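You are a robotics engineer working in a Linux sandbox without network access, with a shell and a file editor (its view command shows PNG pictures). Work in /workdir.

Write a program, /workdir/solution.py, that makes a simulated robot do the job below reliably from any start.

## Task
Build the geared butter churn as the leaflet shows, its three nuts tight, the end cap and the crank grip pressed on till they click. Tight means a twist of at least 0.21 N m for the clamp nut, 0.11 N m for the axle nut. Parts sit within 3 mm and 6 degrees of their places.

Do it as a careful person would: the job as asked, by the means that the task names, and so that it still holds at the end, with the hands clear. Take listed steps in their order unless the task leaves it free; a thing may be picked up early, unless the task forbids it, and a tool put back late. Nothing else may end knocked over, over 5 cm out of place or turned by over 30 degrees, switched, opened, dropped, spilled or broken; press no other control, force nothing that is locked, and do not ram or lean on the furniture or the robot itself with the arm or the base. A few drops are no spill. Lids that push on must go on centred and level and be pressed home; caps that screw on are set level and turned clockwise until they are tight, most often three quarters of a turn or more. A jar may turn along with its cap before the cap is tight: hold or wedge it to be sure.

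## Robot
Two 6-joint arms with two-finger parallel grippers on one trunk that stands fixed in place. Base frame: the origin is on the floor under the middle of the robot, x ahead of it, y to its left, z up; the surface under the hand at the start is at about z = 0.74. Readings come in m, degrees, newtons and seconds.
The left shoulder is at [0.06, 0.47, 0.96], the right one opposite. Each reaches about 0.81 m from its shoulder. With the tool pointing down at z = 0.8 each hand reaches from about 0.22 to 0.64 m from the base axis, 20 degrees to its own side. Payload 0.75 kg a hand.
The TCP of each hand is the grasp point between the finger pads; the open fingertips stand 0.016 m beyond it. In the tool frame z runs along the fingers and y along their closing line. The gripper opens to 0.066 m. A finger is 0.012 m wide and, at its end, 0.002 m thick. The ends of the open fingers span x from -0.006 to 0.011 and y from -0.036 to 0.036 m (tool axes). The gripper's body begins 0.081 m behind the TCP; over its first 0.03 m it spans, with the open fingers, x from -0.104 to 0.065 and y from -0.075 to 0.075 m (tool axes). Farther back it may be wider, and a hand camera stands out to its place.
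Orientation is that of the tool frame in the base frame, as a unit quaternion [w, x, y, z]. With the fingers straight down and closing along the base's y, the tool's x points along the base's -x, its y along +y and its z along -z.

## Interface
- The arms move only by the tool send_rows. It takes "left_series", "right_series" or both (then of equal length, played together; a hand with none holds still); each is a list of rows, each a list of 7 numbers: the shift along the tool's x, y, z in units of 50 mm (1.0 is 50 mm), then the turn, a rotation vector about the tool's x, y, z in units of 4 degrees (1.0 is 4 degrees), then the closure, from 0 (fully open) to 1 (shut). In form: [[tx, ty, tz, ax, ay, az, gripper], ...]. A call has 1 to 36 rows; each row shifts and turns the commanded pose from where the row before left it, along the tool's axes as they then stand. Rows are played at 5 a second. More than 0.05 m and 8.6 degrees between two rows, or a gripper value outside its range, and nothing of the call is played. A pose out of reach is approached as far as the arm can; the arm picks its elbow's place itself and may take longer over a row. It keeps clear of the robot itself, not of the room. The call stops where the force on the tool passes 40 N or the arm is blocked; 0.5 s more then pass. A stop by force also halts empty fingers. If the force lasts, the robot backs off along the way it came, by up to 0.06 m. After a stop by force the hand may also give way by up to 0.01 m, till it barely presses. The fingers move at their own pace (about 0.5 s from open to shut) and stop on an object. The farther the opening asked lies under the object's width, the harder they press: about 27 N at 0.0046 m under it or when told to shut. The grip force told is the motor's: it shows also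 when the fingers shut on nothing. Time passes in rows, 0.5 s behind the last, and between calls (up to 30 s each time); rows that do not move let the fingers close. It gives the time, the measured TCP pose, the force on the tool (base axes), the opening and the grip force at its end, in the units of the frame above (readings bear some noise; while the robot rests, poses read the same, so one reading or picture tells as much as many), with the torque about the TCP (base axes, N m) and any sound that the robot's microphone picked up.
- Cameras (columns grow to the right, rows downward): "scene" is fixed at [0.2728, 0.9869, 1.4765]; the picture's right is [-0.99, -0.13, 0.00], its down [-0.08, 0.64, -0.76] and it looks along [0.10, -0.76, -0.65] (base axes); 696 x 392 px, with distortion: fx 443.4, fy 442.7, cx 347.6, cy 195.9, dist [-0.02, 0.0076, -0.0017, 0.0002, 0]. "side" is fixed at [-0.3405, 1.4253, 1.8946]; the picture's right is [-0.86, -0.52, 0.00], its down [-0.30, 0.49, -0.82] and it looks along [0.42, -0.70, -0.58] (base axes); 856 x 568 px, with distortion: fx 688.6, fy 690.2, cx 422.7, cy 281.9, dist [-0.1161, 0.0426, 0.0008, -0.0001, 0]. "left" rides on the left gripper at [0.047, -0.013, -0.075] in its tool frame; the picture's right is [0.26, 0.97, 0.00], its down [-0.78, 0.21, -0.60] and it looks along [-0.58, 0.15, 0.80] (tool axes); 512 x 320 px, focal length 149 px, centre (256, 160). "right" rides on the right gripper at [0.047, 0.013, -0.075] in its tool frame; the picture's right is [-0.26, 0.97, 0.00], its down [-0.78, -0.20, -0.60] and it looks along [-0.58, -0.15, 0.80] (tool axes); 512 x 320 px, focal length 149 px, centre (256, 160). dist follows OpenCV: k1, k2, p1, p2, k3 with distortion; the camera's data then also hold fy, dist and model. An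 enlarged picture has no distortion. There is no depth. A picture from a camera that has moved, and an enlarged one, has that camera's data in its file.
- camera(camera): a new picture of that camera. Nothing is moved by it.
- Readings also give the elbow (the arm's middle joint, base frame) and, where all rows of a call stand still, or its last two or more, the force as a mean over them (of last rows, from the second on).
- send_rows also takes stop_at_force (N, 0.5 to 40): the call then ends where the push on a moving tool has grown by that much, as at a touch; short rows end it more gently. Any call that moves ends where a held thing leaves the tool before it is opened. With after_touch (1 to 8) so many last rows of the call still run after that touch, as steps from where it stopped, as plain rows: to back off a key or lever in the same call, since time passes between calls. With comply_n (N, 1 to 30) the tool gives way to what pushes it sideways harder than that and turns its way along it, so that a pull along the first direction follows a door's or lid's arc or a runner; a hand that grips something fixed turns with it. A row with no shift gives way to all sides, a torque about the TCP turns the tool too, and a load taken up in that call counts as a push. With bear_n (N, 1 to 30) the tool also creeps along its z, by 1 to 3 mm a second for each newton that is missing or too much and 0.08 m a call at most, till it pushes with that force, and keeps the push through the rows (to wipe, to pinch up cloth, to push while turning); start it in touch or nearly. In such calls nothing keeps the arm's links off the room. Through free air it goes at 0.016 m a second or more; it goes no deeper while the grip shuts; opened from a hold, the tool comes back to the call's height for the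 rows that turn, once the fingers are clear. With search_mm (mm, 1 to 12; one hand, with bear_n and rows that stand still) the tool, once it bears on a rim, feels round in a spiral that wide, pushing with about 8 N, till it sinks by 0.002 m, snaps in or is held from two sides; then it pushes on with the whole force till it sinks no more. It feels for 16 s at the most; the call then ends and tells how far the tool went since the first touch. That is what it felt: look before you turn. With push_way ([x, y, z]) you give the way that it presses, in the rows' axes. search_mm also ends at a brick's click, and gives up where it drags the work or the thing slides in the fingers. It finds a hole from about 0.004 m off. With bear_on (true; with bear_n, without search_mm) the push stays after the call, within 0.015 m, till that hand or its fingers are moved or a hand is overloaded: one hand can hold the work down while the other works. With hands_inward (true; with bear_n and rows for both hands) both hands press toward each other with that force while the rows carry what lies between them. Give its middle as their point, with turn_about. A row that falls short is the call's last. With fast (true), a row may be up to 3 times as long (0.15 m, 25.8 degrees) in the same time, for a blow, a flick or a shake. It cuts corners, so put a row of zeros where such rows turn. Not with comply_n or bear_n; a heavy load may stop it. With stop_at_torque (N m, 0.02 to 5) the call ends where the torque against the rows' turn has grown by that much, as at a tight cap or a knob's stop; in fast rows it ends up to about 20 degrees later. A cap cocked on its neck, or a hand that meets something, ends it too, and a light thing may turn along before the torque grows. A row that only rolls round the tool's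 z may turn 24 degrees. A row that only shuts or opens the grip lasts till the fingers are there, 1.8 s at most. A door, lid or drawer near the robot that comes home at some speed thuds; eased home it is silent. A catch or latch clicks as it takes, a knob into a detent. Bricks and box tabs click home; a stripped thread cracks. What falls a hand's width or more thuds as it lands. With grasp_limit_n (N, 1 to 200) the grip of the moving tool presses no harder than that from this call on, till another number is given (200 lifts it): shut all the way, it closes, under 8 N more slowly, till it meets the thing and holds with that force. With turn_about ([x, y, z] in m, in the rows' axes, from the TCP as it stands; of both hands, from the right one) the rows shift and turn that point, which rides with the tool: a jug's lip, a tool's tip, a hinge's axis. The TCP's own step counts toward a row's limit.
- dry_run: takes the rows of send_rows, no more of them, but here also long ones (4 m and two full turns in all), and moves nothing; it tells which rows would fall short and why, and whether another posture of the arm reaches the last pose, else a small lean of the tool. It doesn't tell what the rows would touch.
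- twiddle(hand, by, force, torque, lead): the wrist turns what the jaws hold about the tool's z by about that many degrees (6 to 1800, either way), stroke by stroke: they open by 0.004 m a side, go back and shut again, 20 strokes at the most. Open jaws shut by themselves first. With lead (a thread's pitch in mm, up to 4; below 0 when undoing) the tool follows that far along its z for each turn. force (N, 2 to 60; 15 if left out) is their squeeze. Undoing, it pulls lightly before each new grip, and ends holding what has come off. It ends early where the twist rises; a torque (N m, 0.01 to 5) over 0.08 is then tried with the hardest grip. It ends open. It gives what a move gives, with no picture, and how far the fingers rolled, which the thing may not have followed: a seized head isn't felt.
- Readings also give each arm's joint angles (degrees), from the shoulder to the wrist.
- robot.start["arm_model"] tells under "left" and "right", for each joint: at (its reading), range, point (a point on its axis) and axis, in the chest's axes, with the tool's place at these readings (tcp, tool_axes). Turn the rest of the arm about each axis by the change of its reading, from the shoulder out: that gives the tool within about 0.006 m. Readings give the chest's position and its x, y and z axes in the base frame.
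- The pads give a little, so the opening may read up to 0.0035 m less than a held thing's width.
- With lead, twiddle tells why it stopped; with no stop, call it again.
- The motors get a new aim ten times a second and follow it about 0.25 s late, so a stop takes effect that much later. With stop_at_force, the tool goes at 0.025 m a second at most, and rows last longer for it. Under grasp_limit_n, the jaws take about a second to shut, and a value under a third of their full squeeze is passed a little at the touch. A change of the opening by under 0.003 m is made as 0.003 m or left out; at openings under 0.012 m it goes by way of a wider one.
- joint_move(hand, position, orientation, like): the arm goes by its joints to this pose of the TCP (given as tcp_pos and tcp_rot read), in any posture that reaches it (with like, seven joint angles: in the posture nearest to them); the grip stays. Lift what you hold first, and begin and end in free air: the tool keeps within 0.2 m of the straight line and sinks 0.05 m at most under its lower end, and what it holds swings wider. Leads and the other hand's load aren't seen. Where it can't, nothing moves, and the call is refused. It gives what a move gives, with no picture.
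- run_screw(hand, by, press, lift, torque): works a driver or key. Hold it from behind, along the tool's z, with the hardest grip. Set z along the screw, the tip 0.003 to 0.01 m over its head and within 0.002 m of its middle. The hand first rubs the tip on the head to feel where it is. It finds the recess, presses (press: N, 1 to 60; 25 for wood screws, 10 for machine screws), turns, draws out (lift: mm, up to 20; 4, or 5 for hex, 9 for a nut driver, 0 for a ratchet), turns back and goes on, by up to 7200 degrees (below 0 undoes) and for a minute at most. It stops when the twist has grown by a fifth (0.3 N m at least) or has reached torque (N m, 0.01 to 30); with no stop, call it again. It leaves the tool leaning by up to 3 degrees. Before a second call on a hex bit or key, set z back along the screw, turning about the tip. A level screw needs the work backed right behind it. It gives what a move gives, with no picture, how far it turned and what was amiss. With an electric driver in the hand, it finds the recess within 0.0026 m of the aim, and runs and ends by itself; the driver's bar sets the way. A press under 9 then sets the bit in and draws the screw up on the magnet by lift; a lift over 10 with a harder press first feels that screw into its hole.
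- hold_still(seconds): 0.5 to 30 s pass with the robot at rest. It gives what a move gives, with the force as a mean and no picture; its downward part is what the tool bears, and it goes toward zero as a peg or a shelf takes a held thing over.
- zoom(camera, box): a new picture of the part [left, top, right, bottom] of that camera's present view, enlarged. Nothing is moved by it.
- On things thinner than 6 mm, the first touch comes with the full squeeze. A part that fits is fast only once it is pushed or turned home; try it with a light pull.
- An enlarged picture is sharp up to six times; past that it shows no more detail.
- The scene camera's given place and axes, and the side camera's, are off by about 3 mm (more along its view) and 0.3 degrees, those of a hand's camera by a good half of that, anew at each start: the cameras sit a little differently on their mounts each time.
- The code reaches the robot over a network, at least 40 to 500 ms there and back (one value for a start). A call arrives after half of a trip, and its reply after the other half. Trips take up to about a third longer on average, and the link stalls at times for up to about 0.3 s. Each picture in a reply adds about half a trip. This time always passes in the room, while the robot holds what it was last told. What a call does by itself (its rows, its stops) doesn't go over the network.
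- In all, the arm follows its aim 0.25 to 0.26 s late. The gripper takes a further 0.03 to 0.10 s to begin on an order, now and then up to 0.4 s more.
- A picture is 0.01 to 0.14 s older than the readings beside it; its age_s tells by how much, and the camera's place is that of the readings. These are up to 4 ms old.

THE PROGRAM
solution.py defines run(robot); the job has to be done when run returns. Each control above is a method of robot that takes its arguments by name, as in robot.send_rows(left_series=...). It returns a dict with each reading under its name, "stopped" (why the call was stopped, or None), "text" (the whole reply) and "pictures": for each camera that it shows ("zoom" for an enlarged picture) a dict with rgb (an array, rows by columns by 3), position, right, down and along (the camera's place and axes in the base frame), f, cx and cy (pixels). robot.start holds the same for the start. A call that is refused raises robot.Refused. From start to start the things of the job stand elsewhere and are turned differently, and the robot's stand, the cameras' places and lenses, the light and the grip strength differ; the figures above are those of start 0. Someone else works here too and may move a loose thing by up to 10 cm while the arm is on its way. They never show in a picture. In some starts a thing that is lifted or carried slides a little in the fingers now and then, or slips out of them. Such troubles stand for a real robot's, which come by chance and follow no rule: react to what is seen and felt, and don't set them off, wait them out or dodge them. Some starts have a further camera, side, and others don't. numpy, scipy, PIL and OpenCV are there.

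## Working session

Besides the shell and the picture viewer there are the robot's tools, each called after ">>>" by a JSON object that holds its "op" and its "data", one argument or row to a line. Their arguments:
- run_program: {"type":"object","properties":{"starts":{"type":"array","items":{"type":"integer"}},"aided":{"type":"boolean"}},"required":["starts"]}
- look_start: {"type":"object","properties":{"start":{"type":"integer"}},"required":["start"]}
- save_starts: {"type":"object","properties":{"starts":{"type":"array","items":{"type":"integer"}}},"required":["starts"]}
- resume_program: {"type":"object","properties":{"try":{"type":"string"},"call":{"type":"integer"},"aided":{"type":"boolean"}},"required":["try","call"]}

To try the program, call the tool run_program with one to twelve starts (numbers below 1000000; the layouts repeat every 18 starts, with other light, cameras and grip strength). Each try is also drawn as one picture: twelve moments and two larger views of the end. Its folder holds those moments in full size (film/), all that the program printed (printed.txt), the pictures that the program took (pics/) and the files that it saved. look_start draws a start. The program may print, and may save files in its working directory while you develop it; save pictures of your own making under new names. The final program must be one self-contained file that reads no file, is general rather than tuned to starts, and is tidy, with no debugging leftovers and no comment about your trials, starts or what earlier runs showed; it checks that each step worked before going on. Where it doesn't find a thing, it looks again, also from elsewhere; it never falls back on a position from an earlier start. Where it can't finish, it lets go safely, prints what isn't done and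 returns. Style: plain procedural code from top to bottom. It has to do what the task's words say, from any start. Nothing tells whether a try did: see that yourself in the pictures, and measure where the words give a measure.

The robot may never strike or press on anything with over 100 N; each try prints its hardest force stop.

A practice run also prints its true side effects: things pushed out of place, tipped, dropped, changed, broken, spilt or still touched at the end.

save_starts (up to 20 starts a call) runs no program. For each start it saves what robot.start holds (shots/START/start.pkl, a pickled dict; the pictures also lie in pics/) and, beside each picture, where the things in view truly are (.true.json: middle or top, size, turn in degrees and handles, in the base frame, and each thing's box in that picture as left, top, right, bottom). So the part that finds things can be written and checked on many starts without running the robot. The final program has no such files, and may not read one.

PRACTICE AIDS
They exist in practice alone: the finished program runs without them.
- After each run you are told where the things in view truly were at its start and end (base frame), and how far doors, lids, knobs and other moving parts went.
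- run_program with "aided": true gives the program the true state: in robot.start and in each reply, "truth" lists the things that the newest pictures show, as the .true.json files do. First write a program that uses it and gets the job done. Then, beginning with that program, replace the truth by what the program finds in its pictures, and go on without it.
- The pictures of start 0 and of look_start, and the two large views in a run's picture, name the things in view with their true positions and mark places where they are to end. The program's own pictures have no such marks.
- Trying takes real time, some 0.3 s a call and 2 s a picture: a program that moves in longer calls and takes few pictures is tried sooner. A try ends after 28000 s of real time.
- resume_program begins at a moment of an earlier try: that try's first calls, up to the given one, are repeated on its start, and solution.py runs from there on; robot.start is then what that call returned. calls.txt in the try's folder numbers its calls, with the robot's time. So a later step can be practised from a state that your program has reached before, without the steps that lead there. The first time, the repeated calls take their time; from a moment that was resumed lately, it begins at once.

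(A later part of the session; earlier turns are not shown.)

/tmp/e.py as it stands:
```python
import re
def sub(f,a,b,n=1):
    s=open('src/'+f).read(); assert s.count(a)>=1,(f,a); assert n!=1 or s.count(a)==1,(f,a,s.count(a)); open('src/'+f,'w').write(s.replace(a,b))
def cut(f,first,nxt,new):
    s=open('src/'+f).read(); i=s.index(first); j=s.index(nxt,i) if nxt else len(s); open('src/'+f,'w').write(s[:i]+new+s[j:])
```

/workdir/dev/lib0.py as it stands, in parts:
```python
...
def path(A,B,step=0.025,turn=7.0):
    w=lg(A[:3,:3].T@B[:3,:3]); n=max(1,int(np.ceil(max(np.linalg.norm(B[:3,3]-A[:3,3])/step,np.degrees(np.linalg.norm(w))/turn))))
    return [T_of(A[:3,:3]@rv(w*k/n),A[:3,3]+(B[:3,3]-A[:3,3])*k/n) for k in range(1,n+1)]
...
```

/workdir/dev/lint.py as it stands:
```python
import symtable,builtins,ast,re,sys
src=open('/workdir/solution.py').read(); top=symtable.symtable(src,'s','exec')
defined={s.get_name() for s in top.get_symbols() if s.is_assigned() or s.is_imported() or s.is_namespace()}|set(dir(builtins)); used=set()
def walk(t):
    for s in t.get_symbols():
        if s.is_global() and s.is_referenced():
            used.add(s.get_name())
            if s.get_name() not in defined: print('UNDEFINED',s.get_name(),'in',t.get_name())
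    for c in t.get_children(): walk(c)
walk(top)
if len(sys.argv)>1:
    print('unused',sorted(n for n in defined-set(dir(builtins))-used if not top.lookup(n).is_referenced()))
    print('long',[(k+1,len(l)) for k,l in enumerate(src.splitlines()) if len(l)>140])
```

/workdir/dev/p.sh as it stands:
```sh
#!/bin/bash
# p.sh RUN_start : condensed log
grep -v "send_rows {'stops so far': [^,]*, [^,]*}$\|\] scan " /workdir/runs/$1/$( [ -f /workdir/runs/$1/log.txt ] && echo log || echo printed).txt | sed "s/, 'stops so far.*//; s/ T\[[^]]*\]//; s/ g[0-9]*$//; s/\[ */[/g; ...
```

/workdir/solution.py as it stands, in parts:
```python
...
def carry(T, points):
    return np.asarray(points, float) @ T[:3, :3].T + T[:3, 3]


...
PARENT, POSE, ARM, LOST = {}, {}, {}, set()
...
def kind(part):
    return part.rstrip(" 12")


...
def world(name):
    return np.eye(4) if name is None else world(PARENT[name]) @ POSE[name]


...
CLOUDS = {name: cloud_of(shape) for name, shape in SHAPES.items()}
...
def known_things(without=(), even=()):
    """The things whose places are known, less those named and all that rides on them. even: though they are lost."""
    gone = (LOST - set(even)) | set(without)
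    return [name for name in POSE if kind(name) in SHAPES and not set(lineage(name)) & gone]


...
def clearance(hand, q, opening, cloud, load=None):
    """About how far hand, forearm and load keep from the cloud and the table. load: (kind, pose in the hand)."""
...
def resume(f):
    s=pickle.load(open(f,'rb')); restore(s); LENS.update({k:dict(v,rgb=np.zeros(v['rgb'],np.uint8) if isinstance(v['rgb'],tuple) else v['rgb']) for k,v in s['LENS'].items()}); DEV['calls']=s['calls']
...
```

>>> {"op": "run_program", "data": {
  "starts": [82,83,84,85,86,87,88,89,90,91,92,93],
  "aided": true
}}

```text
start 82: the program ran to its end; ended at 1731 s after 1227 calls; force stops 0; side effects: none; picture: runs/045_start82/film.png
truly, at the start (base frame, m): churn stand middle [0.475, -0.039, 0.814], turned -91.0 degrees; churn jar middle [0.658, 0.109, 0.795], turned 27.0 degrees; churn paddle middle [0.63, 0.286, 0.816], turned -15.0 degrees; seal ring middle [0.385, 0.177, 0.746], turned -59.0 degrees; gear plate middle [0.549, -0.295, 0.771], turned -11.0 degrees; shaft bush middle [0.35, 0.042, 0.748], turned -127.0 degrees; small gear middle [0.371, -0.079, 0.749], turned 71.0 degrees; large gear middle [0.392, -0.192, 0.754], turned -17.0 degrees; clamp nut middle [0.477, 0.305, 0.748], turned -136.0 degrees; clamp nut middle [0.297, -0.298, 0.748], turned -14.0 degrees; axle nut middle [0.299, -0.055, 0.748], turned 18.0 degrees; end cap middle [0.308, 0.409, 0.747], turned 39.0 degrees; crank grip middle [0.385, -0.341, 0.751], turned -174.0 degrees
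truly, at the end (base frame, m): churn stand middle [0.417, 0.172, 0.814], turned -73.0 degrees; churn jar middle [0.417, 0.173, 0.809], turned 42.0 degrees; churn paddle middle [0.417, 0.173, 0.835], turned -41.0 degrees; seal ring middle [0.418, 0.173, 0.862], turned -68.0 degrees; gear plate middle [0.411, 0.171, 0.892], turned 107.0 degrees; shaft bush middle [0.417, 0.173, 0.876], turned -53.0 degrees; small gear middle [0.417, 0.173, 0.893], turned 49.0 degrees; large gear middle [0.37, 0.158, 0.898], turned 88.0 degrees; clamp nut middle [0.438, 0.104, 0.881], turned -12.0 degrees; clamp nut middle [0.396, 0.241, 0.882], turned 91.0 degrees; axle nut middle [0.369, 0.158, 0.921], turned 63.0 degrees; end cap middle [0.417, 0.173, 0.911], turned 14.0 degrees; crank grip middle [0.343, 0.159, 0.916], turned -6.0 degrees
real 2721; 1x the gear plate isn't where it was; 1x stopped in row 6 (right hand): the held thing left the tool; the comma

start 83: the program ran to its end; ended at 1525 s after 1245 calls; force stops 0; side effects: none; picture: runs/045_start83/film.png
truly, at the start (base frame, m): churn stand middle [0.576, 0.088, 0.814], turned -96.0 degrees; churn jar middle [0.358, 0.402, 0.795], turned -71.0 degrees; churn paddle middle [0.622, 0.362, 0.816], turned -86.0 degrees; seal ring middle [0.325, 0.235, 0.746], turned -75.0 degrees; gear plate middle [0.531, -0.152, 0.771], turned -75.0 degrees; shaft bush middle [0.41, -0.072, 0.748], turned 26.0 degrees; small gear middle [0.456, 0.062, 0.749], turned 108.0 degrees; large gear middle [0.283, -0.045, 0.754], turned 168.0 degrees; clamp nut middle [0.267, 0.038, 0.748], turned 37.0 degrees; clamp nut middle [0.394, 0.038, 0.748], turned 116.0 degrees; axle nut middle [0.598, -0.354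, 0.748], turned 156.0 degrees; end cap middle [0.334, 0.101, 0.747], turned -112.0 degrees; crank grip middle [0.363, -0.199, 0.751], turned -109.0 degrees
truly, at the end (base frame, m): churn stand middle [0.501, 0.294, 0.814], turned -64.0 degrees; churn jar middle [0.501, 0.294, 0.809], turned -98.0 degrees; churn paddle middle [0.501, 0.294, 0.836], turned -93.0 degrees; seal ring middle [0.501, 0.295, 0.862], turned -59.0 degrees; gear plate middle [0.496, 0.292, 0.892], turned 116.0 degrees; shaft bush middle [0.501, 0.294, 0.876], turned -26.0 degrees; small gear middle [0.501, 0.294, 0.893], turned 172.0 degrees; large gear middle [0.456, 0.273, 0.898], turned 111.0 degrees; clamp nut middle [0.47, 0.359, 0.882], turned 94.0 degrees; clamp nut middle [0.532, 0.229, 0.882], turned 7.0 degrees; axle nut middle [0.456, 0.273, 0.921], turned -122.0 degrees; end cap middle [0.501, 0.294, 0.911], turned -77.0 degrees; crank grip middle [0.431, 0.264, 0.916], turned 7.0 degrees
real 2485; 1x the jar isn't where it was; 2x the gear plate doesn't sit as it should; 1x the large gear isn't where it was

start 84: the program ran to its end; ended at 1776 s after 1310 calls; force stops 0; side effects: none; picture: runs/045_start84/film.png
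truly, at the start (base frame, m): churn stand middle [0.566, 0.186, 0.814], turned -2.0 degrees; churn jar middle [0.673, 0.355, 0.795], turned -4.0 degrees; churn paddle middle [0.453, 0.518, 0.816], turned 81.0 degrees; seal ring middle [0.353, 0.316, 0.746], turned 68.0 degrees; gear plate middle [0.536, -0.142, 0.771], turned -171.0 degrees; shaft bush middle [0.51, 0.371, 0.748], turned -41.0 degrees; small gear middle [0.395, 0.052, 0.749], turned 36.0 degrees; large gear middle [0.332, -0.067, 0.754], turned -3.0 degrees; clamp nut middle [0.485, -0.018, 0.748], turned -86.0 degrees; clamp nut middle [0.27, -0.179, 0.748], turned 36.0 degrees; axle nut middle [0.457, 0.05, 0.748], turned 8.0 degrees; end cap middle [0.375, 0.103, 0.747], turned -61.0 degrees; crank grip middle [0.476, -0.265, 0.751], turned 47.0 degrees
truly, at the end (base frame, m): churn stand middle [0.412, 0.169, 0.814], turned 7.0 degrees; churn jar middle [0.412, 0.168, 0.809], turned -61.0 degrees; churn paddle middle [0.412, 0.168, 0.836], turned 28.0 degrees; seal ring middle [0.413, 0.168, 0.862], turned 137.0 degrees; gear plate middle [0.411, 0.175, 0.892], turned 6.0 degrees; shaft bush middle [0.412, 0.168, 0.876], turned -83.0 degrees; small gear middle [0.412, 0.168, 0.893], turned 28.0 degrees; large gear middle [0.407, 0.218, 0.898], turned 5.0 degrees; clamp nut middle [0.484, 0.177, 0.882], turned -54.0 degrees; clamp nut middle [0.341, 0.16, 0.882], turned -63.0 degrees; axle nut middle [0.406, 0.218, 0.921], turned 18.0 degrees; end cap middle [0.412, 0.168, 0.911], turned -35.0 degrees; crank grip middle [0.404, 0.245, 0.916], turned -59.0 degrees
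real 2725;

start 85: the program ran to its end; ended at 1391 s after 1161 calls; force stops 0; side effects: none; picture: runs/045_start85/film.png
truly, at the start (base frame, m): churn stand middle [0.456, 0.007, 0.814], turned -83.0 degrees; churn jar middle [0.555, 0.184, 0.795], turned -17.0 degrees; churn paddle middle [0.433, 0.309, 0.816], turned -169.0 degrees; seal ring middle [0.296, 0.412, 0.746], turned -87.0 degrees; gear plate middle [0.465, -0.209, 0.771], turned 37.0 degrees; shaft bush middle [0.255, -0.075, 0.748], turned -31.0 degrees; small gear middle [0.33, 0.134, 0.749], turned -21.0 degrees; large gear middle [0.268, -0.383, 0.754], turned -145.0 degrees; clamp nut middle [0.233, -0.22, 0.748], turned 88.0 degrees; clamp nut middle [0.319, 0.03, 0.748], turned -46.0 degrees; axle nut middle [0.415, -0.361, 0.748], turned 168.0 degrees; end cap middle [0.559, 0.305, 0.747], turned 5.0 degrees; crank grip middle [0.478, -0.477, 0.751], turned 108.0 degrees
truly, at the end (base frame, m): churn stand middle [0.377, 0.14, 0.814], turned -55.0 degrees; churn jar middle [0.377, 0.139, 0.809], turned -9.0 degrees; churn paddle middle [0.377, 0.139, 0.836], turned 170.0 degrees; seal ring middle [0.377, 0.139, 0.862], turned -107.0 degrees; gear plate middle [0.371, 0.135, 0.892], turned 125.0 degrees; shaft bush middle [0.377, 0.14, 0.876], turned 11.0 degrees; small gear middle [0.377, 0.139, 0.893], turned -10.0 degrees; large gear middle [0.335, 0.11, 0.898], turned 88.0 degrees; clamp nut middle [0.419, 0.081, 0.882], turned -10.0 degrees; clamp nut middle [0.336, 0.199, 0.882], turned -170.0 degrees; axle nut middle [0.335, 0.11, 0.921], turned -167.0 degrees; end cap middle [0.377, 0.139, 0.911], turned -28.0 degrees; crank grip middle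 [0.308, 0.111, 0.916], turned 43.0 degrees
real 2245; 1x stopped in row 6 (left hand): the held thing left the tool; the comman; 1x the bush isn't where it was; 1x the axle nut isn't where it was

start 86: the program ran to its end; ended at 1691 s after 1362 calls; force stops 0; side effects: none; picture: runs/045_start86/film.png
truly, at the start (base frame, m): churn stand middle [0.595, 0.05, 0.814], turned 76.0 degrees; churn jar middle [0.572, 0.491, 0.795], turned 177.0 degrees; churn paddle middle [0.404, 0.558, 0.816], turned 47.0 degrees; seal ring middle [0.423, 0.342, 0.746], turned -130.0 degrees; gear plate middle [0.577, -0.157, 0.771], turned -92.0 degrees; shaft bush middle [0.66, 0.376, 0.748], turned -129.0 degrees; small gear middle [0.385, 0.112, 0.749], turned -106.0 degrees; large gear middle [0.449, -0.357, 0.754], turned 87.0 degrees; clamp nut middle [0.43, -0.007, 0.748], turned -25.0 degrees; clamp nut middle [0.417, -0.082, 0.748], turned 136.0 degrees; axle nut middle [0.443, -0.152, 0.748], turned 87.0 degrees; end cap middle [0.355, 0.198, 0.747], turned -125.0 degrees; crank grip middle [0.353, -0.182, 0.751], turned -174.0 degrees
truly, at the end (base frame, m): churn stand middle [0.489, 0.185, 0.814], turned 58.0 degrees; churn jar middle [0.49, 0.186, 0.809], turned 133.0 degrees; churn paddle middle [0.49, 0.186, 0.836], turned -17.0 degrees; seal ring middle [0.491, 0.186, 0.862], turned -154.0 degrees; gear plate middle [0.484, 0.189, 0.892], turned 58.0 degrees; shaft bush middle [0.49, 0.186, 0.876], turned -171.0 degrees; small gear middle [0.49, 0.186, 0.893], turned -107.0 degrees; large gear middle [0.448, 0.212, 0.898], turned 97.0 degrees; clamp nut middle [0.528, 0.246, 0.882], turned -10.0 degrees; clamp nut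 middle [0.451, 0.124, 0.882], turned 40.0 degrees; axle nut middle [0.447, 0.212, 0.921], turned 127.0 degrees; end cap middle [0.49, 0.186, 0.911], turned -75.0 degrees; crank grip middle [0.421, 0.209, 0.916], turned 4.0 degrees
real 2693;

start 87: the program ran to its end; ended at 1859 s after 1326 calls; force stops 1, the hardest at 40 N; side effects: none; picture: runs/045_start87/film.png
truly, at the start (base frame, m): churn stand middle [0.466, 0.015, 0.814], turned 92.0 degrees; churn jar middle [0.492, 0.197, 0.795], turned 121.0 degrees; churn paddle middle [0.535, 0.403, 0.816], turned -178.0 degrees; seal ring middle [0.382, 0.356, 0.746], turned -62.0 degrees; gear plate middle [0.542, -0.185, 0.771], turned 0.0 degrees; shaft bush middle [0.34, 0.246, 0.748], turned 158.0 degrees; small gear middle [0.618, 0.114, 0.749], turned -29.0 degrees; large gear middle [0.374, -0.239, 0.754], turned 19.0 degrees; clamp nut middle [0.302, 0.042, 0.748], turned -169.0 degrees; clamp nut middle [0.434, -0.334, 0.748], turned -30.0 degrees; axle nut middle [0.362, -0.392, 0.748], turned 18.0 degrees; end cap middle [0.669, 0.126, 0.747], turned 105.0 degrees; crank grip middle [0.27, -0.045, 0.751], turned -156.0 degrees; leaflet middle [0.767, -0.287, 0.873], turned -94.0 degrees
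truly, at the end (base frame, m): churn stand middle [0.442, 0.195, 0.814], turned 98.0 degrees; churn jar middle [0.443, 0.195, 0.809], turned 115.0 degrees; churn paddle middle [0.443, 0.194, 0.836], turned 147.0 degrees; seal ring middle [0.443, 0.195, 0.862], turned -124.0 degrees; gear plate middle [0.436, 0.194, 0.892], turned 98.0 degrees; shaft bush middle [0.442, 0.195, 0.876], turned 177.0 degrees; small gear middle [0.443, 0.194, 0.893], turned -121.0 degrees; large gear middle [0.393, 0.188, 0.898], turned 56.0 degrees; clamp nut middle [0.432, 0.266, 0.882], turned 4.0 degrees; clamp nut middle [0.452, 0.124, 0.882], turned -79.0 degrees; axle nut middle [0.392, 0.188, 0.921], turned 86.0 degrees; end cap middle [0.443, 0.194, 0.911], turned -14.0 degrees; crank grip middle [0.37, 0.203, 0.916], turned -67.0 degrees
real 2962;

start 88: the program ran to its end; ended at 1441 s after 1224 calls; force stops 0; side effects: none; picture: runs/045_start88/film.png
truly, at the start (base frame, m): churn stand middle [0.439, 0.091, 0.814], turned -99.0 degrees; churn jar middle [0.558, 0.271, 0.795], turned -159.0 degrees; churn paddle middle [0.352, 0.46, 0.816], turned -22.0 degrees; seal ring middle [0.309, 0.324, 0.746], turned -75.0 degrees; gear plate middle [0.515, -0.115, 0.771], turned -84.0 degrees; shaft bush middle [0.337, -0.035, 0.748], turned 84.0 degrees; small gear middle [0.322, 0.128, 0.749], turned 8.0 degrees; large gear middle [0.313, -0.291, 0.754], turned -170.0 degrees; clamp nut middle [0.436, 0.246, 0.748], turned -178.0 degrees; clamp nut middle [0.404, -0.173, 0.748], turned 171.0 degrees; axle nut middle [0.393, -0.275, 0.748], turned -155.0 degrees; end cap middle [0.654, 0.349, 0.747], turned -66.0 degrees; crank grip middle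 [0.307, -0.106, 0.751], turned -167.0 degrees
truly, at the end (base frame, m): churn stand middle [0.425, 0.179, 0.814], turned -84.0 degrees; churn jar middle [0.425, 0.179, 0.809], turned 175.0 degrees; churn paddle middle [0.426, 0.178, 0.836], turned -53.0 degrees; seal ring middle [0.426, 0.179, 0.862], turned -140.0 degrees; gear plate middle [0.419, 0.178, 0.892], turned 95.0 degrees; shaft bush middle [0.426, 0.178, 0.876], turned 119.0 degrees; small gear middle [0.426, 0.179, 0.893], turned 36.0 degrees; large gear middle [0.375, 0.174, 0.898], turned 116.0 degrees; clamp nut middle [0.418, 0.25, 0.882], turned 147.0 degrees; clamp nut middle [0.432, 0.107, 0.882], turned 79.0 degrees; axle nut middle [0.375, 0.174, 0.921], turned -94.0 degrees; end cap middle [0.426, 0.178, 0.911], turned -89.0 degrees; crank grip middle [0.351, 0.162, 0.916], turned 40.0 degrees
real 2352; 1x the seal ring isn't where it was; 1x the large gear lies otherwise than it seemed

start 89: the program ran to its end; ended at 1487 s after 1289 calls; force stops 0; side effects: none; picture: runs/045_start89/film.png
truly, at the start (base frame, m): churn stand middle [0.528, 0.04, 0.814], turned -107.0 degrees; churn jar middle [0.641, 0.235, 0.795], turned 117.0 degrees; churn paddle middle [0.457, 0.412, 0.816], turned -94.0 degrees; seal ring middle [0.39, 0.236, 0.746], turned 68.0 degrees; gear plate middle [0.562, -0.183, 0.771], turned -87.0 degrees; shaft bush middle [0.309, -0.009, 0.748], turned 13.0 degrees; small gear middle [0.621, -0.359, 0.749], turned -61.0 degrees; large gear middle [0.373, -0.235, 0.754], turned -62.0 degrees; clamp nut middle [0.671, 0.119, 0.748], turned -68.0 degrees; clamp nut middle [0.323, 0.088, 0.748], turned -162.0 degrees; axle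 nut middle [0.659, 0.062, 0.748], turned -147.0 degrees; end cap middle [0.401, 0.342, 0.747], turned -141.0 degrees; crank grip middle [0.404, -0.113, 0.751], turned 132.0 degrees
truly, at the end (base frame, m): churn stand middle [0.53, 0.265, 0.814], turned -92.0 degrees; churn jar middle [0.53, 0.264, 0.809], turned 102.0 degrees; churn paddle middle [0.53, 0.264, 0.836], turned -113.0 degrees; seal ring middle [0.531, 0.264, 0.862], turned 157.0 degrees; gear plate middle [0.523, 0.265, 0.892], turned 88.0 degrees; shaft bush middle [0.531, 0.264, 0.876], turned 36.0 degrees; small gear middle [0.531, 0.264, 0.893], turned -22.0 degrees; large gear middle [0.479, 0.266, 0.898], turned 50.0 degrees; clamp nut middle [0.532, 0.337, 0.882], turned 41.0 degrees; clamp nut middle [0.527, 0.193, 0.882], turned 92.0 degrees; axle nut middle [0.48, 0.266, 0.921], turned 152.0 degrees; end cap middle [0.53, 0.264, 0.911], turned -110.0 degrees; crank grip middle [0.459, 0.284, 0.916], turned -155.0 degrees
real 2317;

start 90: the program ran to its end; ended at 1268 s after 1146 calls; force stops 0; side effects: none; picture: runs/045_start90/film.png
truly, at the start (base frame, m): churn stand middle [0.454, 0.229, 0.814], turned -85.0 degrees; churn jar middle [0.627, 0.451, 0.795], turned 114.0 degrees; churn paddle middle [0.422, 0.591, 0.816], turned 21.0 degrees; seal ring middle [0.636, 0.203, 0.746], turned -142.0 degrees; gear plate middle [0.538, 0.028, 0.771], turned -90.0 degrees; shaft bush middle [0.575, 0.347, 0.748], turned 125.0 degrees; small gear middle [0.295, 0.221, 0.749], turned -172.0 degrees; large gear middle [0.361, -0.253, 0.754], turned -15.0 degrees; clamp nut middle [0.311, 0.314, 0.748], turned -61.0 degrees; clamp nut middle [0.397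, 0.002, 0.748], turned 97.0 degrees; axle nut middle [0.284, 0.071, 0.748], turned 123.0 degrees; end cap middle [0.387, 0.427, 0.747], turned -54.0 degrees; crank grip middle [0.432, -0.119, 0.751], turned -132.0 degrees; leaflet middle [0.732, -0.122, 0.873], turned -86.0 degrees
truly, at the end (base frame, m): churn stand middle [0.454, 0.229, 0.814], turned -85.0 degrees; churn jar middle [0.454, 0.229, 0.809], turned 102.0 degrees; churn paddle middle [0.454, 0.229, 0.836], turned -24.0 degrees; seal ring middle [0.454, 0.228, 0.862], turned -170.0 degrees; gear plate middle [0.447, 0.228, 0.892], turned 95.0 degrees; shaft bush middle [0.453, 0.228, 0.876], turned 122.0 degrees; small gear middle [0.454, 0.229, 0.893], turned 156.0 degrees; large gear middle [0.403, 0.224, 0.898], turned 50.0 degrees; clamp nut middle [0.447, 0.301, 0.882], turned -133.0 degrees; clamp nut middle [0.461, 0.158, 0.882], turned 97.0 degrees; axle nut middle [0.403, 0.224, 0.921], turned 171.0 degrees; end cap middle [0.454, 0.229, 0.911], turned -79.0 degrees; crank grip middle [0.383, 0.242, 0.916], turned -20.0 degrees
real 2116;

start 91: the program ran to its end; ended at 2382 s after 1461 calls; force stops 0; side effects: none; picture: runs/045_start91/film.png
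truly, at the start (base frame, m): churn stand middle [0.568, 0.074, 0.814], turned -91.0 degrees; churn jar middle [0.543, 0.241, 0.795], turned -84.0 degrees; churn paddle middle [0.65, 0.438, 0.816], turned 60.0 degrees; seal ring middle [0.371, 0.239, 0.746], turned -112.0 degrees; gear plate middle [0.559, -0.162, 0.771], turned -63.0 degrees; shaft bush middle [0.53, 0.46, 0.748], turned 180.0 degrees; small gear middle [0.396, -0.321, 0.749], turned -39.0 degrees; large gear middle [0.348, -0.062, 0.754], turned 109.0 degrees; clamp nut middle [0.429, 0.139, 0.748], turned 13.0 degrees; clamp nut middle [0.411, 0.051, 0.748], turned -166.0 degrees; axle nut middle [0.507, -0.308, 0.748], turned 65.0 degrees; end cap middle [0.535, 0.377, 0.747], turned 42.0 degrees; crank grip middle [0.401, -0.425, 0.751], turned 51.0 degrees
truly, at the end (base frame, m): churn stand middle [0.528, 0.318, 0.814], turned -78.0 degrees; churn jar middle [0.528, 0.318, 0.809], turned -83.0 degrees; churn paddle middle [0.528, 0.318, 0.836], turned 43.0 degrees; seal ring middle [0.528, 0.317, 0.862], turned -11.0 degrees; gear plate middle [0.521, 0.316, 0.892], turned 102.0 degrees; shaft bush middle [0.528, 0.318, 0.876], turned 139.0 degrees; small gear middle [0.528, 0.318, 0.893], turned 39.0 degrees; large gear middle [0.478, 0.307, 0.898], turned 125.0 degrees; clamp nut middle [0.544, 0.248, 0.882], turned 34.0 degrees; clamp nut middle [0.513, 0.388, 0.882], turned 86.0 degrees; axle nut middle [0.478, 0.307, 0.921], turned 112.0 degrees; end cap middle [0.528, 0.318, 0.911], turned 49.0 degrees; crank grip middle [0.456, 0.291, 0.916], turned 81.0 degrees
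real 3524; 1x the paddle isn't where it was; 1x stopped in row 3 (right hand): the held thing left the tool; the comma; 2x the gear plate lies otherwise than it seemed; 1x stopped in row 19 (right hand): the held thing left the tool; the comm; 2x the large gear lies otherwise than it seemed

start 92: the program ran to its end; ended at 1489 s after 1196 calls; force stops 0; side effects: none; picture: runs/045_start92/film.png
truly, at the start (base frame, m): churn stand middle [0.444, 0.188, 0.814], turned 86.0 degrees; churn jar middle [0.66, 0.293, 0.795], turned -86.0 degrees; churn paddle middle [0.386, 0.534, 0.816], turned -48.0 degrees; seal ring middle [0.41, 0.393, 0.746], turned -87.0 degrees; gear plate middle [0.46, -0.035, 0.771], turned -99.0 degrees; shaft bush middle [0.316, 0.158, 0.748], turned 41.0 degrees; small gear middle [0.311, 0.082, 0.749], turned -93.0 degrees; large gear middle [0.287, -0.061, 0.754], turned -178.0 degrees; clamp nut middle [0.566, 0.047, 0.748], turned -6.0 degrees; clamp nut middle [0.624, 0.119, 0.748], turned -112.0 degrees; axle nut middle [0.458, -0.25, 0.748], turned 89.0 degrees; end cap middle [0.606, 0.443, 0.747], turned 135.0 degrees; crank grip middle [0.475, -0.192, 0.751], turned 78.0 degrees
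truly, at the end (base frame, m): churn stand middle [0.443, 0.188, 0.814], turned 86.0 degrees; churn jar middle [0.444, 0.188, 0.809], turned -77.0 degrees; churn paddle middle [0.444, 0.188, 0.836], turned -104.0 degrees; seal ring middle [0.444, 0.188, 0.862], turned -121.0 degrees; gear plate middle [0.437, 0.188, 0.892], turned 85.0 degrees; shaft bush middle [0.445, 0.188, 0.876], turned 47.0 degrees; small gear middle [0.444, 0.188, 0.893], turned -104.0 degrees; large gear middle [0.394, 0.192, 0.898], turned 110.0 degrees; clamp nut middle [0.438, 0.116, 0.882], turned -137.0 degrees; clamp nut middle [0.449, 0.26, 0.882], turned -120.0 degrees; axle nut middle [0.393, 0.192, 0.921], turned 144.0 degrees; end cap middle [0.444, 0.188, 0.911], turned 98.0 degrees; crank grip middle [0.368, 0.183, 0.916], turned 23.0 degrees
real 2347; 1x the fingers don't get to the clamp nut 1

start 93: the program ran to its end; ended at 1454 s after 1178 calls; force stops 0; side effects: none; picture: runs/045_start93/film.png
truly, at the start (base frame, m): churn stand middle [0.426, 0.159, 0.814], turned -91.0 degrees; churn jar middle [0.515, 0.381, 0.795], turned -151.0 degrees; churn paddle middle [0.551, 0.596, 0.816], turned 15.0 degrees; seal ring middle [0.328, 0.398, 0.746], turned 24.0 degrees; gear plate middle [0.505, -0.041, 0.771], turned -2.0 degrees; shaft bush middle [0.235, 0.243, 0.748], turned -166.0 degrees; small gear middle [0.302, -0.048, 0.749], turned 124.0 degrees; large gear middle [0.53, -0.249, 0.754], turned -78.0 degrees; clamp nut middle [0.324, 0.196, 0.748], turned -59.0 degrees; clamp nut middle [0.544, 0.157, 0.748], turned -35.0 degrees; axle nut middle [0.304, 0.141, 0.748], turned 174.0 degrees; end cap middle [0.352, 0.569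, 0.747], turned -57.0 degrees; crank grip middle [0.286, -0.146, 0.751], turned 11.0 degrees
truly, at the end (base frame, m): churn stand middle [0.426, 0.159, 0.814], turned -91.0 degrees; churn jar middle [0.425, 0.159, 0.809], turned -178.0 degrees; churn paddle middle [0.425, 0.159, 0.836], turned -33.0 degrees; seal ring middle [0.425, 0.159, 0.862], turned 15.0 degrees; gear plate middle [0.418, 0.159, 0.892], turned 88.0 degrees; shaft bush middle [0.425, 0.159, 0.876], turned -95.0 degrees; small gear middle [0.425, 0.159, 0.893], turned 147.0 degrees; large gear middle [0.375, 0.16, 0.898], turned 45.0 degrees; clamp nut middle [0.424, 0.087, 0.882], turned -98.0 degrees; clamp nut middle [0.428, 0.231, 0.882], turned -152.0 degrees; axle nut middle [0.374, 0.161, 0.921], turned 169.0 degrees; end cap middle [0.425, 0.159, 0.911], turned -110.0 degrees; crank grip middle [0.356, 0.179, 0.916], turned -36.0 degrees
real 2410; 2x stopped in row 4 (left hand): the held thing left the tool; the comman
```

```bash
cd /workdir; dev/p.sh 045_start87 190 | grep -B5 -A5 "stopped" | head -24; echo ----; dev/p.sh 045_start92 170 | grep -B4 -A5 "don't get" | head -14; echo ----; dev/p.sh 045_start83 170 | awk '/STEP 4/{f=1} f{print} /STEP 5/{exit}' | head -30
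```

```text
[47 50s] STEP 0 real 96
[63 84s] took left jar tilt -1 in hand [1.4 -1.3 1.7 0.6 -0. -0.1] w3.6
[73 102s] set down jar [4. -1.5 0. 0. -0. -0.2] [444. 519.] err [-6. 3. 0.] yaw 42/161 tilt 0/0
[89 125s] took left bush tilt 0 in hand [0.1 0.1 -0.3 -0.5 -0. 0.5] w22.8
[100 140s] set down bush [3.3 -1.2 0. 0. -0. -0.1] [563. 299.] err [-6. 3. 0.] yaw 21/179 tilt 0/0
[115 162s] send_rows {'stopped': 'stopped in row 1 (left hand): the force on the tool passed its limit at 40 '}
[117 163s] took left small gear tilt 20 in hand [-0.3 0.1 -1.1 -0.3 1. -0.4] w16.8
[126 179s] set down small gear [4.7 -0.8 0. 0. 0. -0.9] [585. 579.] err [-6. 3. 0.] yaw 40/-50 tilt 0/0
[141 202s] took left end cap tilt 37 in hand [1.1 -0.1 0.4 0.8 1.6 -0.1] w14.8
[151 219s] set down end cap [1.4 -0. 0. 0. -0. -0.5] [541. 620.] err [-5. 3. 1.] yaw -61/46 tilt 0/0
[181 262s] dragged 100 180 mm [1.2 3.3 0. 0. 0. 1.1] [436. 197.] err [-7. 2. -3.] yaw 98/99 tilt 0/0
----
[54 58s] surveyed []
[54 58s] STEP 0 real 142
Setback: the fingers don't get to the clamp nut 1
[73 91s] RECOVER
[92 121s] took left clamp nut 1 tilt 21 in hand [2.3 -0.2 5.1 0.4 -0. 0.4] w26.6
[101 134s] set down clamp nut 1 [3.4 -0.6 0. 0. -0. 0.6] [523. 359.] err [-6. -2. 0.] yaw 20/-92 tilt 0/0
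[113 152s] took left bush tilt -1 in hand [-0.7 -0.1 0.4 0.1 -0.5 -0.1] w22.8
[122 166s] set down bush [1.3 0.3 -0. 0. 0. -0. ] [501. 440.] err [-6. -1. -0.] yaw 41/82 tilt 0/0
----
[208 248s] STEP 4 gear plate real 299
[220 271s] took right gear plate tilt 44 in hand [0.8 -0.1 0.4 -0.3 0.3 -0.4] w21.2
[230 287s] set down gear plate [2.9 2.4 -0. -0. -0. -0.4] [323. 182.] err [1. -1. 0.] yaw -115/-116 tilt 0/0
[246 315s] took left gear plate tilt 1 in hand [-0.9 0. 0.5 0. -0.2 0.1] w21.2
[261 335s] lower gear plate from 19.0 [-0.5 -0.5 0.8 -0.4 0.4 0.2] F[1.9, -0.4, 5.1] w21.2
[265 339s] seated gear plate [-0.4 0.3 2.7] 2.5 deg err [-4. -2. -2.] yaw 117/116 tilt 2/3
Setback: the gear plate doesn't sit as it should
[265 339s] RECOVER
[280 357s] took left gear plate tilt 2 in hand [0.3 -0.1 0.7 0.3 0.3 0.2] w21.2
[296 372s] lower gear plate from 19.0 [0.9 -0.1 0.8 -0.1 -0.2 -0.1] F[-0.8, 0.7, 8.4] w21.2
[300 376s] seated gear plate [-0.4 -0.9 2.6] 2.5 deg err [-4. -1. -3.] yaw 116/116 tilt 2/3
Setback: the gear plate doesn't sit as it should
[300 376s] RECOVER
[314 394s] took left gear plate tilt 2 in hand [0.4 -0.2 1.6 0.6 0.8 0.2] w21.2
[330 411s] lower gear plate from 19.0 [-1.2 -0.3 -1.1 -0.6 0.9 0.7] F[-1.4, 3.2, 0.6] w21.2
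[334 415s] seated gear plate [0.3 0.4 0. ] 0.1 deg err [-3. -1. -2.] yaw 116/116 tilt 0/0
[334 415s] STEP 5 clamp nut 1 real 472
```

```bash
cd /workdir; awk '/^\[(10[1-9]|11[0-7]) /' runs/045_start87/v.txt | sed 's/  */ /g' | cut -c1-170 | head; sed -n '108,117p' runs/045_start87/calls.txt; awk '/^\[(5[5-9]|6[0-9]|7[0-3]) /' runs/045_start92/v.txt | sed 's/  */ /g' | cut -c1-170 | head; cat > /tmp/cl.py <<'E'
import sys,pickle,numpy as np,glob,os
np.set_printoptions(suppress=True,precision=1,linewidth=200)
import importlib.util
sp=importlib.util.spec_from_file_location('s','/workdir/solution.py'); s=importlib.util.module_from_spec(sp); sp.loader.exec_module(s)
d,part=sys.argv[1],sys.argv[2]
for k in sys.argv[3:]:
    f='/workdir/runs/%s/cp/%s.pkl'%(d,k)
    if not os.path.exists(f): continue
    s.resume(f); h='left'; q=s.ARM[h]['joints']
    print(k,'hand',s.world(h)[:3,3]*1e3,'part',s.world(part)[:3,3]*1e3,'q',q,'aim-q',s.ARM[h]['aim']-q,'bias',s.ARM[h]['bias'],'open %.1f'%(s.ARM[h]['opening']*1e3))
    print('   clear',{n:round(1e3*s.clearance(h,q,s.ARM[h]['opening'],s.carry(s.world(n),s.CLOUDS[s.kind(n)]))) for n in s.known_things([part]) if s.clearance(h,q,s.ARM[h]['opening'],s.carry(s.world(n),s.CLOUDS[s.kind(n)]))<0.03})
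E
python3 /tmp/cl.py 045_start87 "small gear" $(seq 104 117); python3 /tmp/cl.py 045_start92 "clamp nut 1" $(seq 58 73)
```

```text
[103 147s] o52 left small gear m0.59 n1851 z4.1 d [ 1.4 0.9 0. 0. 0.1 -0. ] s1
[104 147s] tell_apart small gear left 0.69 0 [0.05 0.05 0.69]
[106 150s] o53 left small gear m0.55 n1895 z3.9 d [-0.4 0.2 -0.2 0. -0. -0. ] s2
[115 162s] send_rows {'stopped': 'stopped in row 1 (left hand): the force on the tool passed its limit at 40 '}
[117 163s] o54 left small gear m0.51 n1638 z3.9 d [ 1.4 -1. 0.2 -0.1 0.7 0.4] s4
[117 163s] took left small gear tilt 20 in hand [-0.3 0.1 -1.1 -0.3 1. -0.4] w16.8
108 153.1 s send_rows
109 154.3 s send_rows
110 155.7 s send_rows
111 156.9 s send_rows
112 158.1 s send_rows
113 159.3 s send_rows
114 160.6 s send_rows
115 161.7 s send_rows
116 163.3 s send_rows
117 163.6 s zoom
[58 75s] o55 left clamp nut 1 m0.63 n1188 z3.9 d [ 2.6 -0.2 5.3 0. -0. -0.4] s2
[62 79s] o56 left clamp nut 1 m0.63 n1320 z4.0 d [-0.3 0.4 -0.9 0. -0.1 1. ] s5
[73 91s] RECOVER
106 hand [611.67 118.37 792.88] part [611.93 115.64 740.09] q [-33.43  63.13  38.85   2.72  56.75  -6.23] aim-q [ 0.43 -0.39  0.59  0.13 -0.82 -0.24] bias [ 0.24 -1.06  0.65  0.37 -0.7  -0.32] open 65.8
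   clear {}
114 hand [610.29 116.06 766.46] part [611.93 115.64 740.09] q [-33.4   65.65  38.94   1.71  54.19  -5.77] aim-q [ 0.24 -0.49  0.99  0.43 -0.7  -0.03] bias [ 0.24 -0.91  0.54  0.34 -0.62 -0.05] open 35.8
   clear {'end cap': 26}
117 hand [610.36 117.44 785.58] part [611.79 116.52 759.1 ] q [-33.37  63.63  39.29   2.01  55.73  -5.82] aim-q [ 0.26 -1.35 -0.08  0.02 -0.65  0.25] bias [ 0.25 -0.86  0.37  0.2  -0.66  0.07] open 16.8
   clear {'end cap': 29}
62 hand [617.56 118.76 783.52] part [619.   116.96 739.98] q [-31.64  64.75  37.03  -1.45  56.97   1.66] aim-q [-0.15 -2.45  1.89 -0.63 -1.23  0.22] bias [-0.16 -1.71  1.49 -0.34 -1.11  0.03] open 65.9
   clear {}
73 hand [620.52 117.04 770.58] part [619.   116.96 739.98] q [-31.7   66.32  36.6   -1.23  54.97   0.51] aim-q [-0.1  -0.92  1.31 -0.48 -1.11  0.15] bias [-0.13 -1.59  1.47 -0.46 -1.02  0.15] open 45.0
   clear {}
```

```bash
cd /workdir; cat dev/build.py; cat src/a_geo.py; grep -n "#" src/b_shapes.py src/c_fit.py | cut -c1-170; grep -n '"""' src/b_shapes.py src/c_fit.py | cut -c1-180
```

```text
import glob,sys
src=''.join(open(f).read() for f in sorted(glob.glob('/workdir/src/[a-z]*_*.py')))
if len(sys.argv)>1: src+='\n\n'+open('/workdir/dev/harness.py').read()+'\n'+open(sys.argv[1]).read()
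compile(src,'solution.py','exec'); open('/workdir/solution.py','w').write(src); print(len(src.splitlines()),'lines')
import time

import cv2
import numpy as np
from scipy.spatial.transform import Rotation

MM = 1e-3
UP = np.array([0.0, 0.0, 1.0])
DOWN = np.diag([-1.0, 1.0, -1.0])


# ---------------------------------------------------------------- poses

def frame(R=np.eye(3), p=(0, 0, 0)):
    T = np.eye(4)
    T[:3, :3] = R
    T[:3, 3] = p
    return T


def shift(x=0.0, y=0.0, z=0.0):
    return frame(p=(x, y, z))


def turn(vector):
    return cv2.Rodrigues(np.array(vector, float))[0]


def turn_of(R):
    return Rotation.from_matrix(R).as_rotvec()


def about_z(degrees):
    return turn((0, 0, np.radians(degrees)))


def about_y(degrees):
    return turn((0, np.radians(degrees), 0))


def about_x(degrees):
    return turn((np.radians(degrees), 0, 0))


def inverse(T):
    return frame(T[:3, :3].T, -T[:3, :3].T @ T[:3, 3])


def carry(T, points):
    return np.asarray(points, float) @ T[:3, :3].T + T[:3, 3]


def unit(v):
    v = np.asarray(v, float)
    return v / np.maximum(np.linalg.norm(v, axis=-1, keepdims=True), 1e-12)


def norm(v):
    return float(np.linalg.norm(v))


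def heading(v):
    return float(np.degrees(np.arctan2(v[1], v[0])))


def wrap(degrees, period=360.0):
    return (degrees + period / 2) % period - period / 2


def angle_between(a, b):
    return float(np.degrees(np.arccos(np.clip(unit(a) @ unit(b), -1, 1))))


def swing(a, b):
    """The smallest rotation that takes direction a to direction b."""
    return turn(unit(np.cross(a, b)) * np.radians(angle_between(a, b)))


def nudge(T, step):
    """T turned about its own origin by step[3:] and moved by step[:3], both in outer axes."""
    return frame(turn(step[3:]) @ T[:3, :3], T[:3, 3] + step[:3])


def gap(A, B):
    """The step for nudge that takes A to B."""
    return np.r_[B[:3, 3] - A[:3, 3], turn_of(B[:3, :3] @ A[:3, :3].T)]


def standing(x, y, z, yaw=0.0):
    return frame(about_z(yaw), (x, y, z))
src/b_shapes.py:3:# ---------------------------------------------------------------- shapes of the parts (mm)
src/c_fit.py:3:# ---------------------------------------------------------------- fitting shapes to pictures
src/b_shapes.py:6:    """A surface through closed rings of points, listed from the underside out, up and in again."""
src/b_shapes.py:56:    """A gear's outline from one flank, given as (radius, half width) from root to tip."""
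src/b_shapes.py:67:    """A nut or bush: a round body on a narrower collar, bored through."""
src/b_shapes.py:126:    """Both fingers in the tool's axes. Their inner faces lean apart toward the palm."""
src/c_fit.py:33:    """A picture as the robot gives it, with its camera's pose as a matrix."""
src/c_fit.py:40:    """Steps of brightness, redness and blueness to the right and downward, as shares of the light there."""
src/c_fit.py:59:    """Which of the points lie behind one of the triangles, seen from the eye."""
src/c_fit.py:84:    """Points along the edges of the shape that the picture should show, in the shape's own axes."""
src/c_fit.py:125:    """Where the outline's points fall in their picture, and the direction out of the shape there."""
src/c_fit.py:135:    """How much each of a point's spots looks like its edge (1 at most), and the size of the step there."""
src/c_fit.py:147:    """Pixels along each normal for each of the six ways of nudging the pose."""
src/c_fit.py:156:    """For each point the offset in pixels to the best edge within reach, and how plain that edge is."""
src/c_fit.py:170:    """Draw the pose to the nearest edges. spread: covariance of the pose about what is expected."""
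src/c_fit.py:196:    """The best few poses on a grid along the ways in which the spread moves the outline most."""
src/c_fit.py:227:    """The pose near the given one at which the shape suits the pictures best."""
src/c_fit.py:233:    """A covariance for nudges from deviations in mm and degrees, across and along the z of R."""
```

```bash
cd /workdir; grep -n "time\." src/*.py | head -3; cat > /tmp/p6.py <<'E'
exec(open('/tmp/e.py').read())
sub('a_geo.py','''import time

import cv2''','''"""Builds the geared butter churn in the leaflet's order.

The parts are found by fitting their outlines to the pictures, and the same fits correct the arms' readings.
The left hand assembles; the right one brings over what lies out of its reach. Each step is checked by sight,
by the twist in the wrist or by its click, and is tried again after a setback.
"""

import cv2''')
E
python3 /tmp/p6.py; sed -i '1s/import pickle, os, sys, traceback/import pickle, os, sys, time, traceback/' dev/harness.py; python3 dev/build.py; python3 dev/lint.py x; grep -n "open(\|print(\|import " solution.py; grep -niE "start [0-9]|trial|earlier run|debug|TODO" solution.py; cp solution.py bak/final_ctx9c.py; cp -r src bak/src_ctx9c
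```

```text
2237 lines
unused ['box', 'cloud_of', 'run', 'upright_holds']
long []
8:import cv2
9:import numpy as np
10:from scipy.spatial.transform import Rotation
2214:            print("Setback:", setback)
2226:                print("Setback:", setback)
2237:        print("Not done:", step[0])
```

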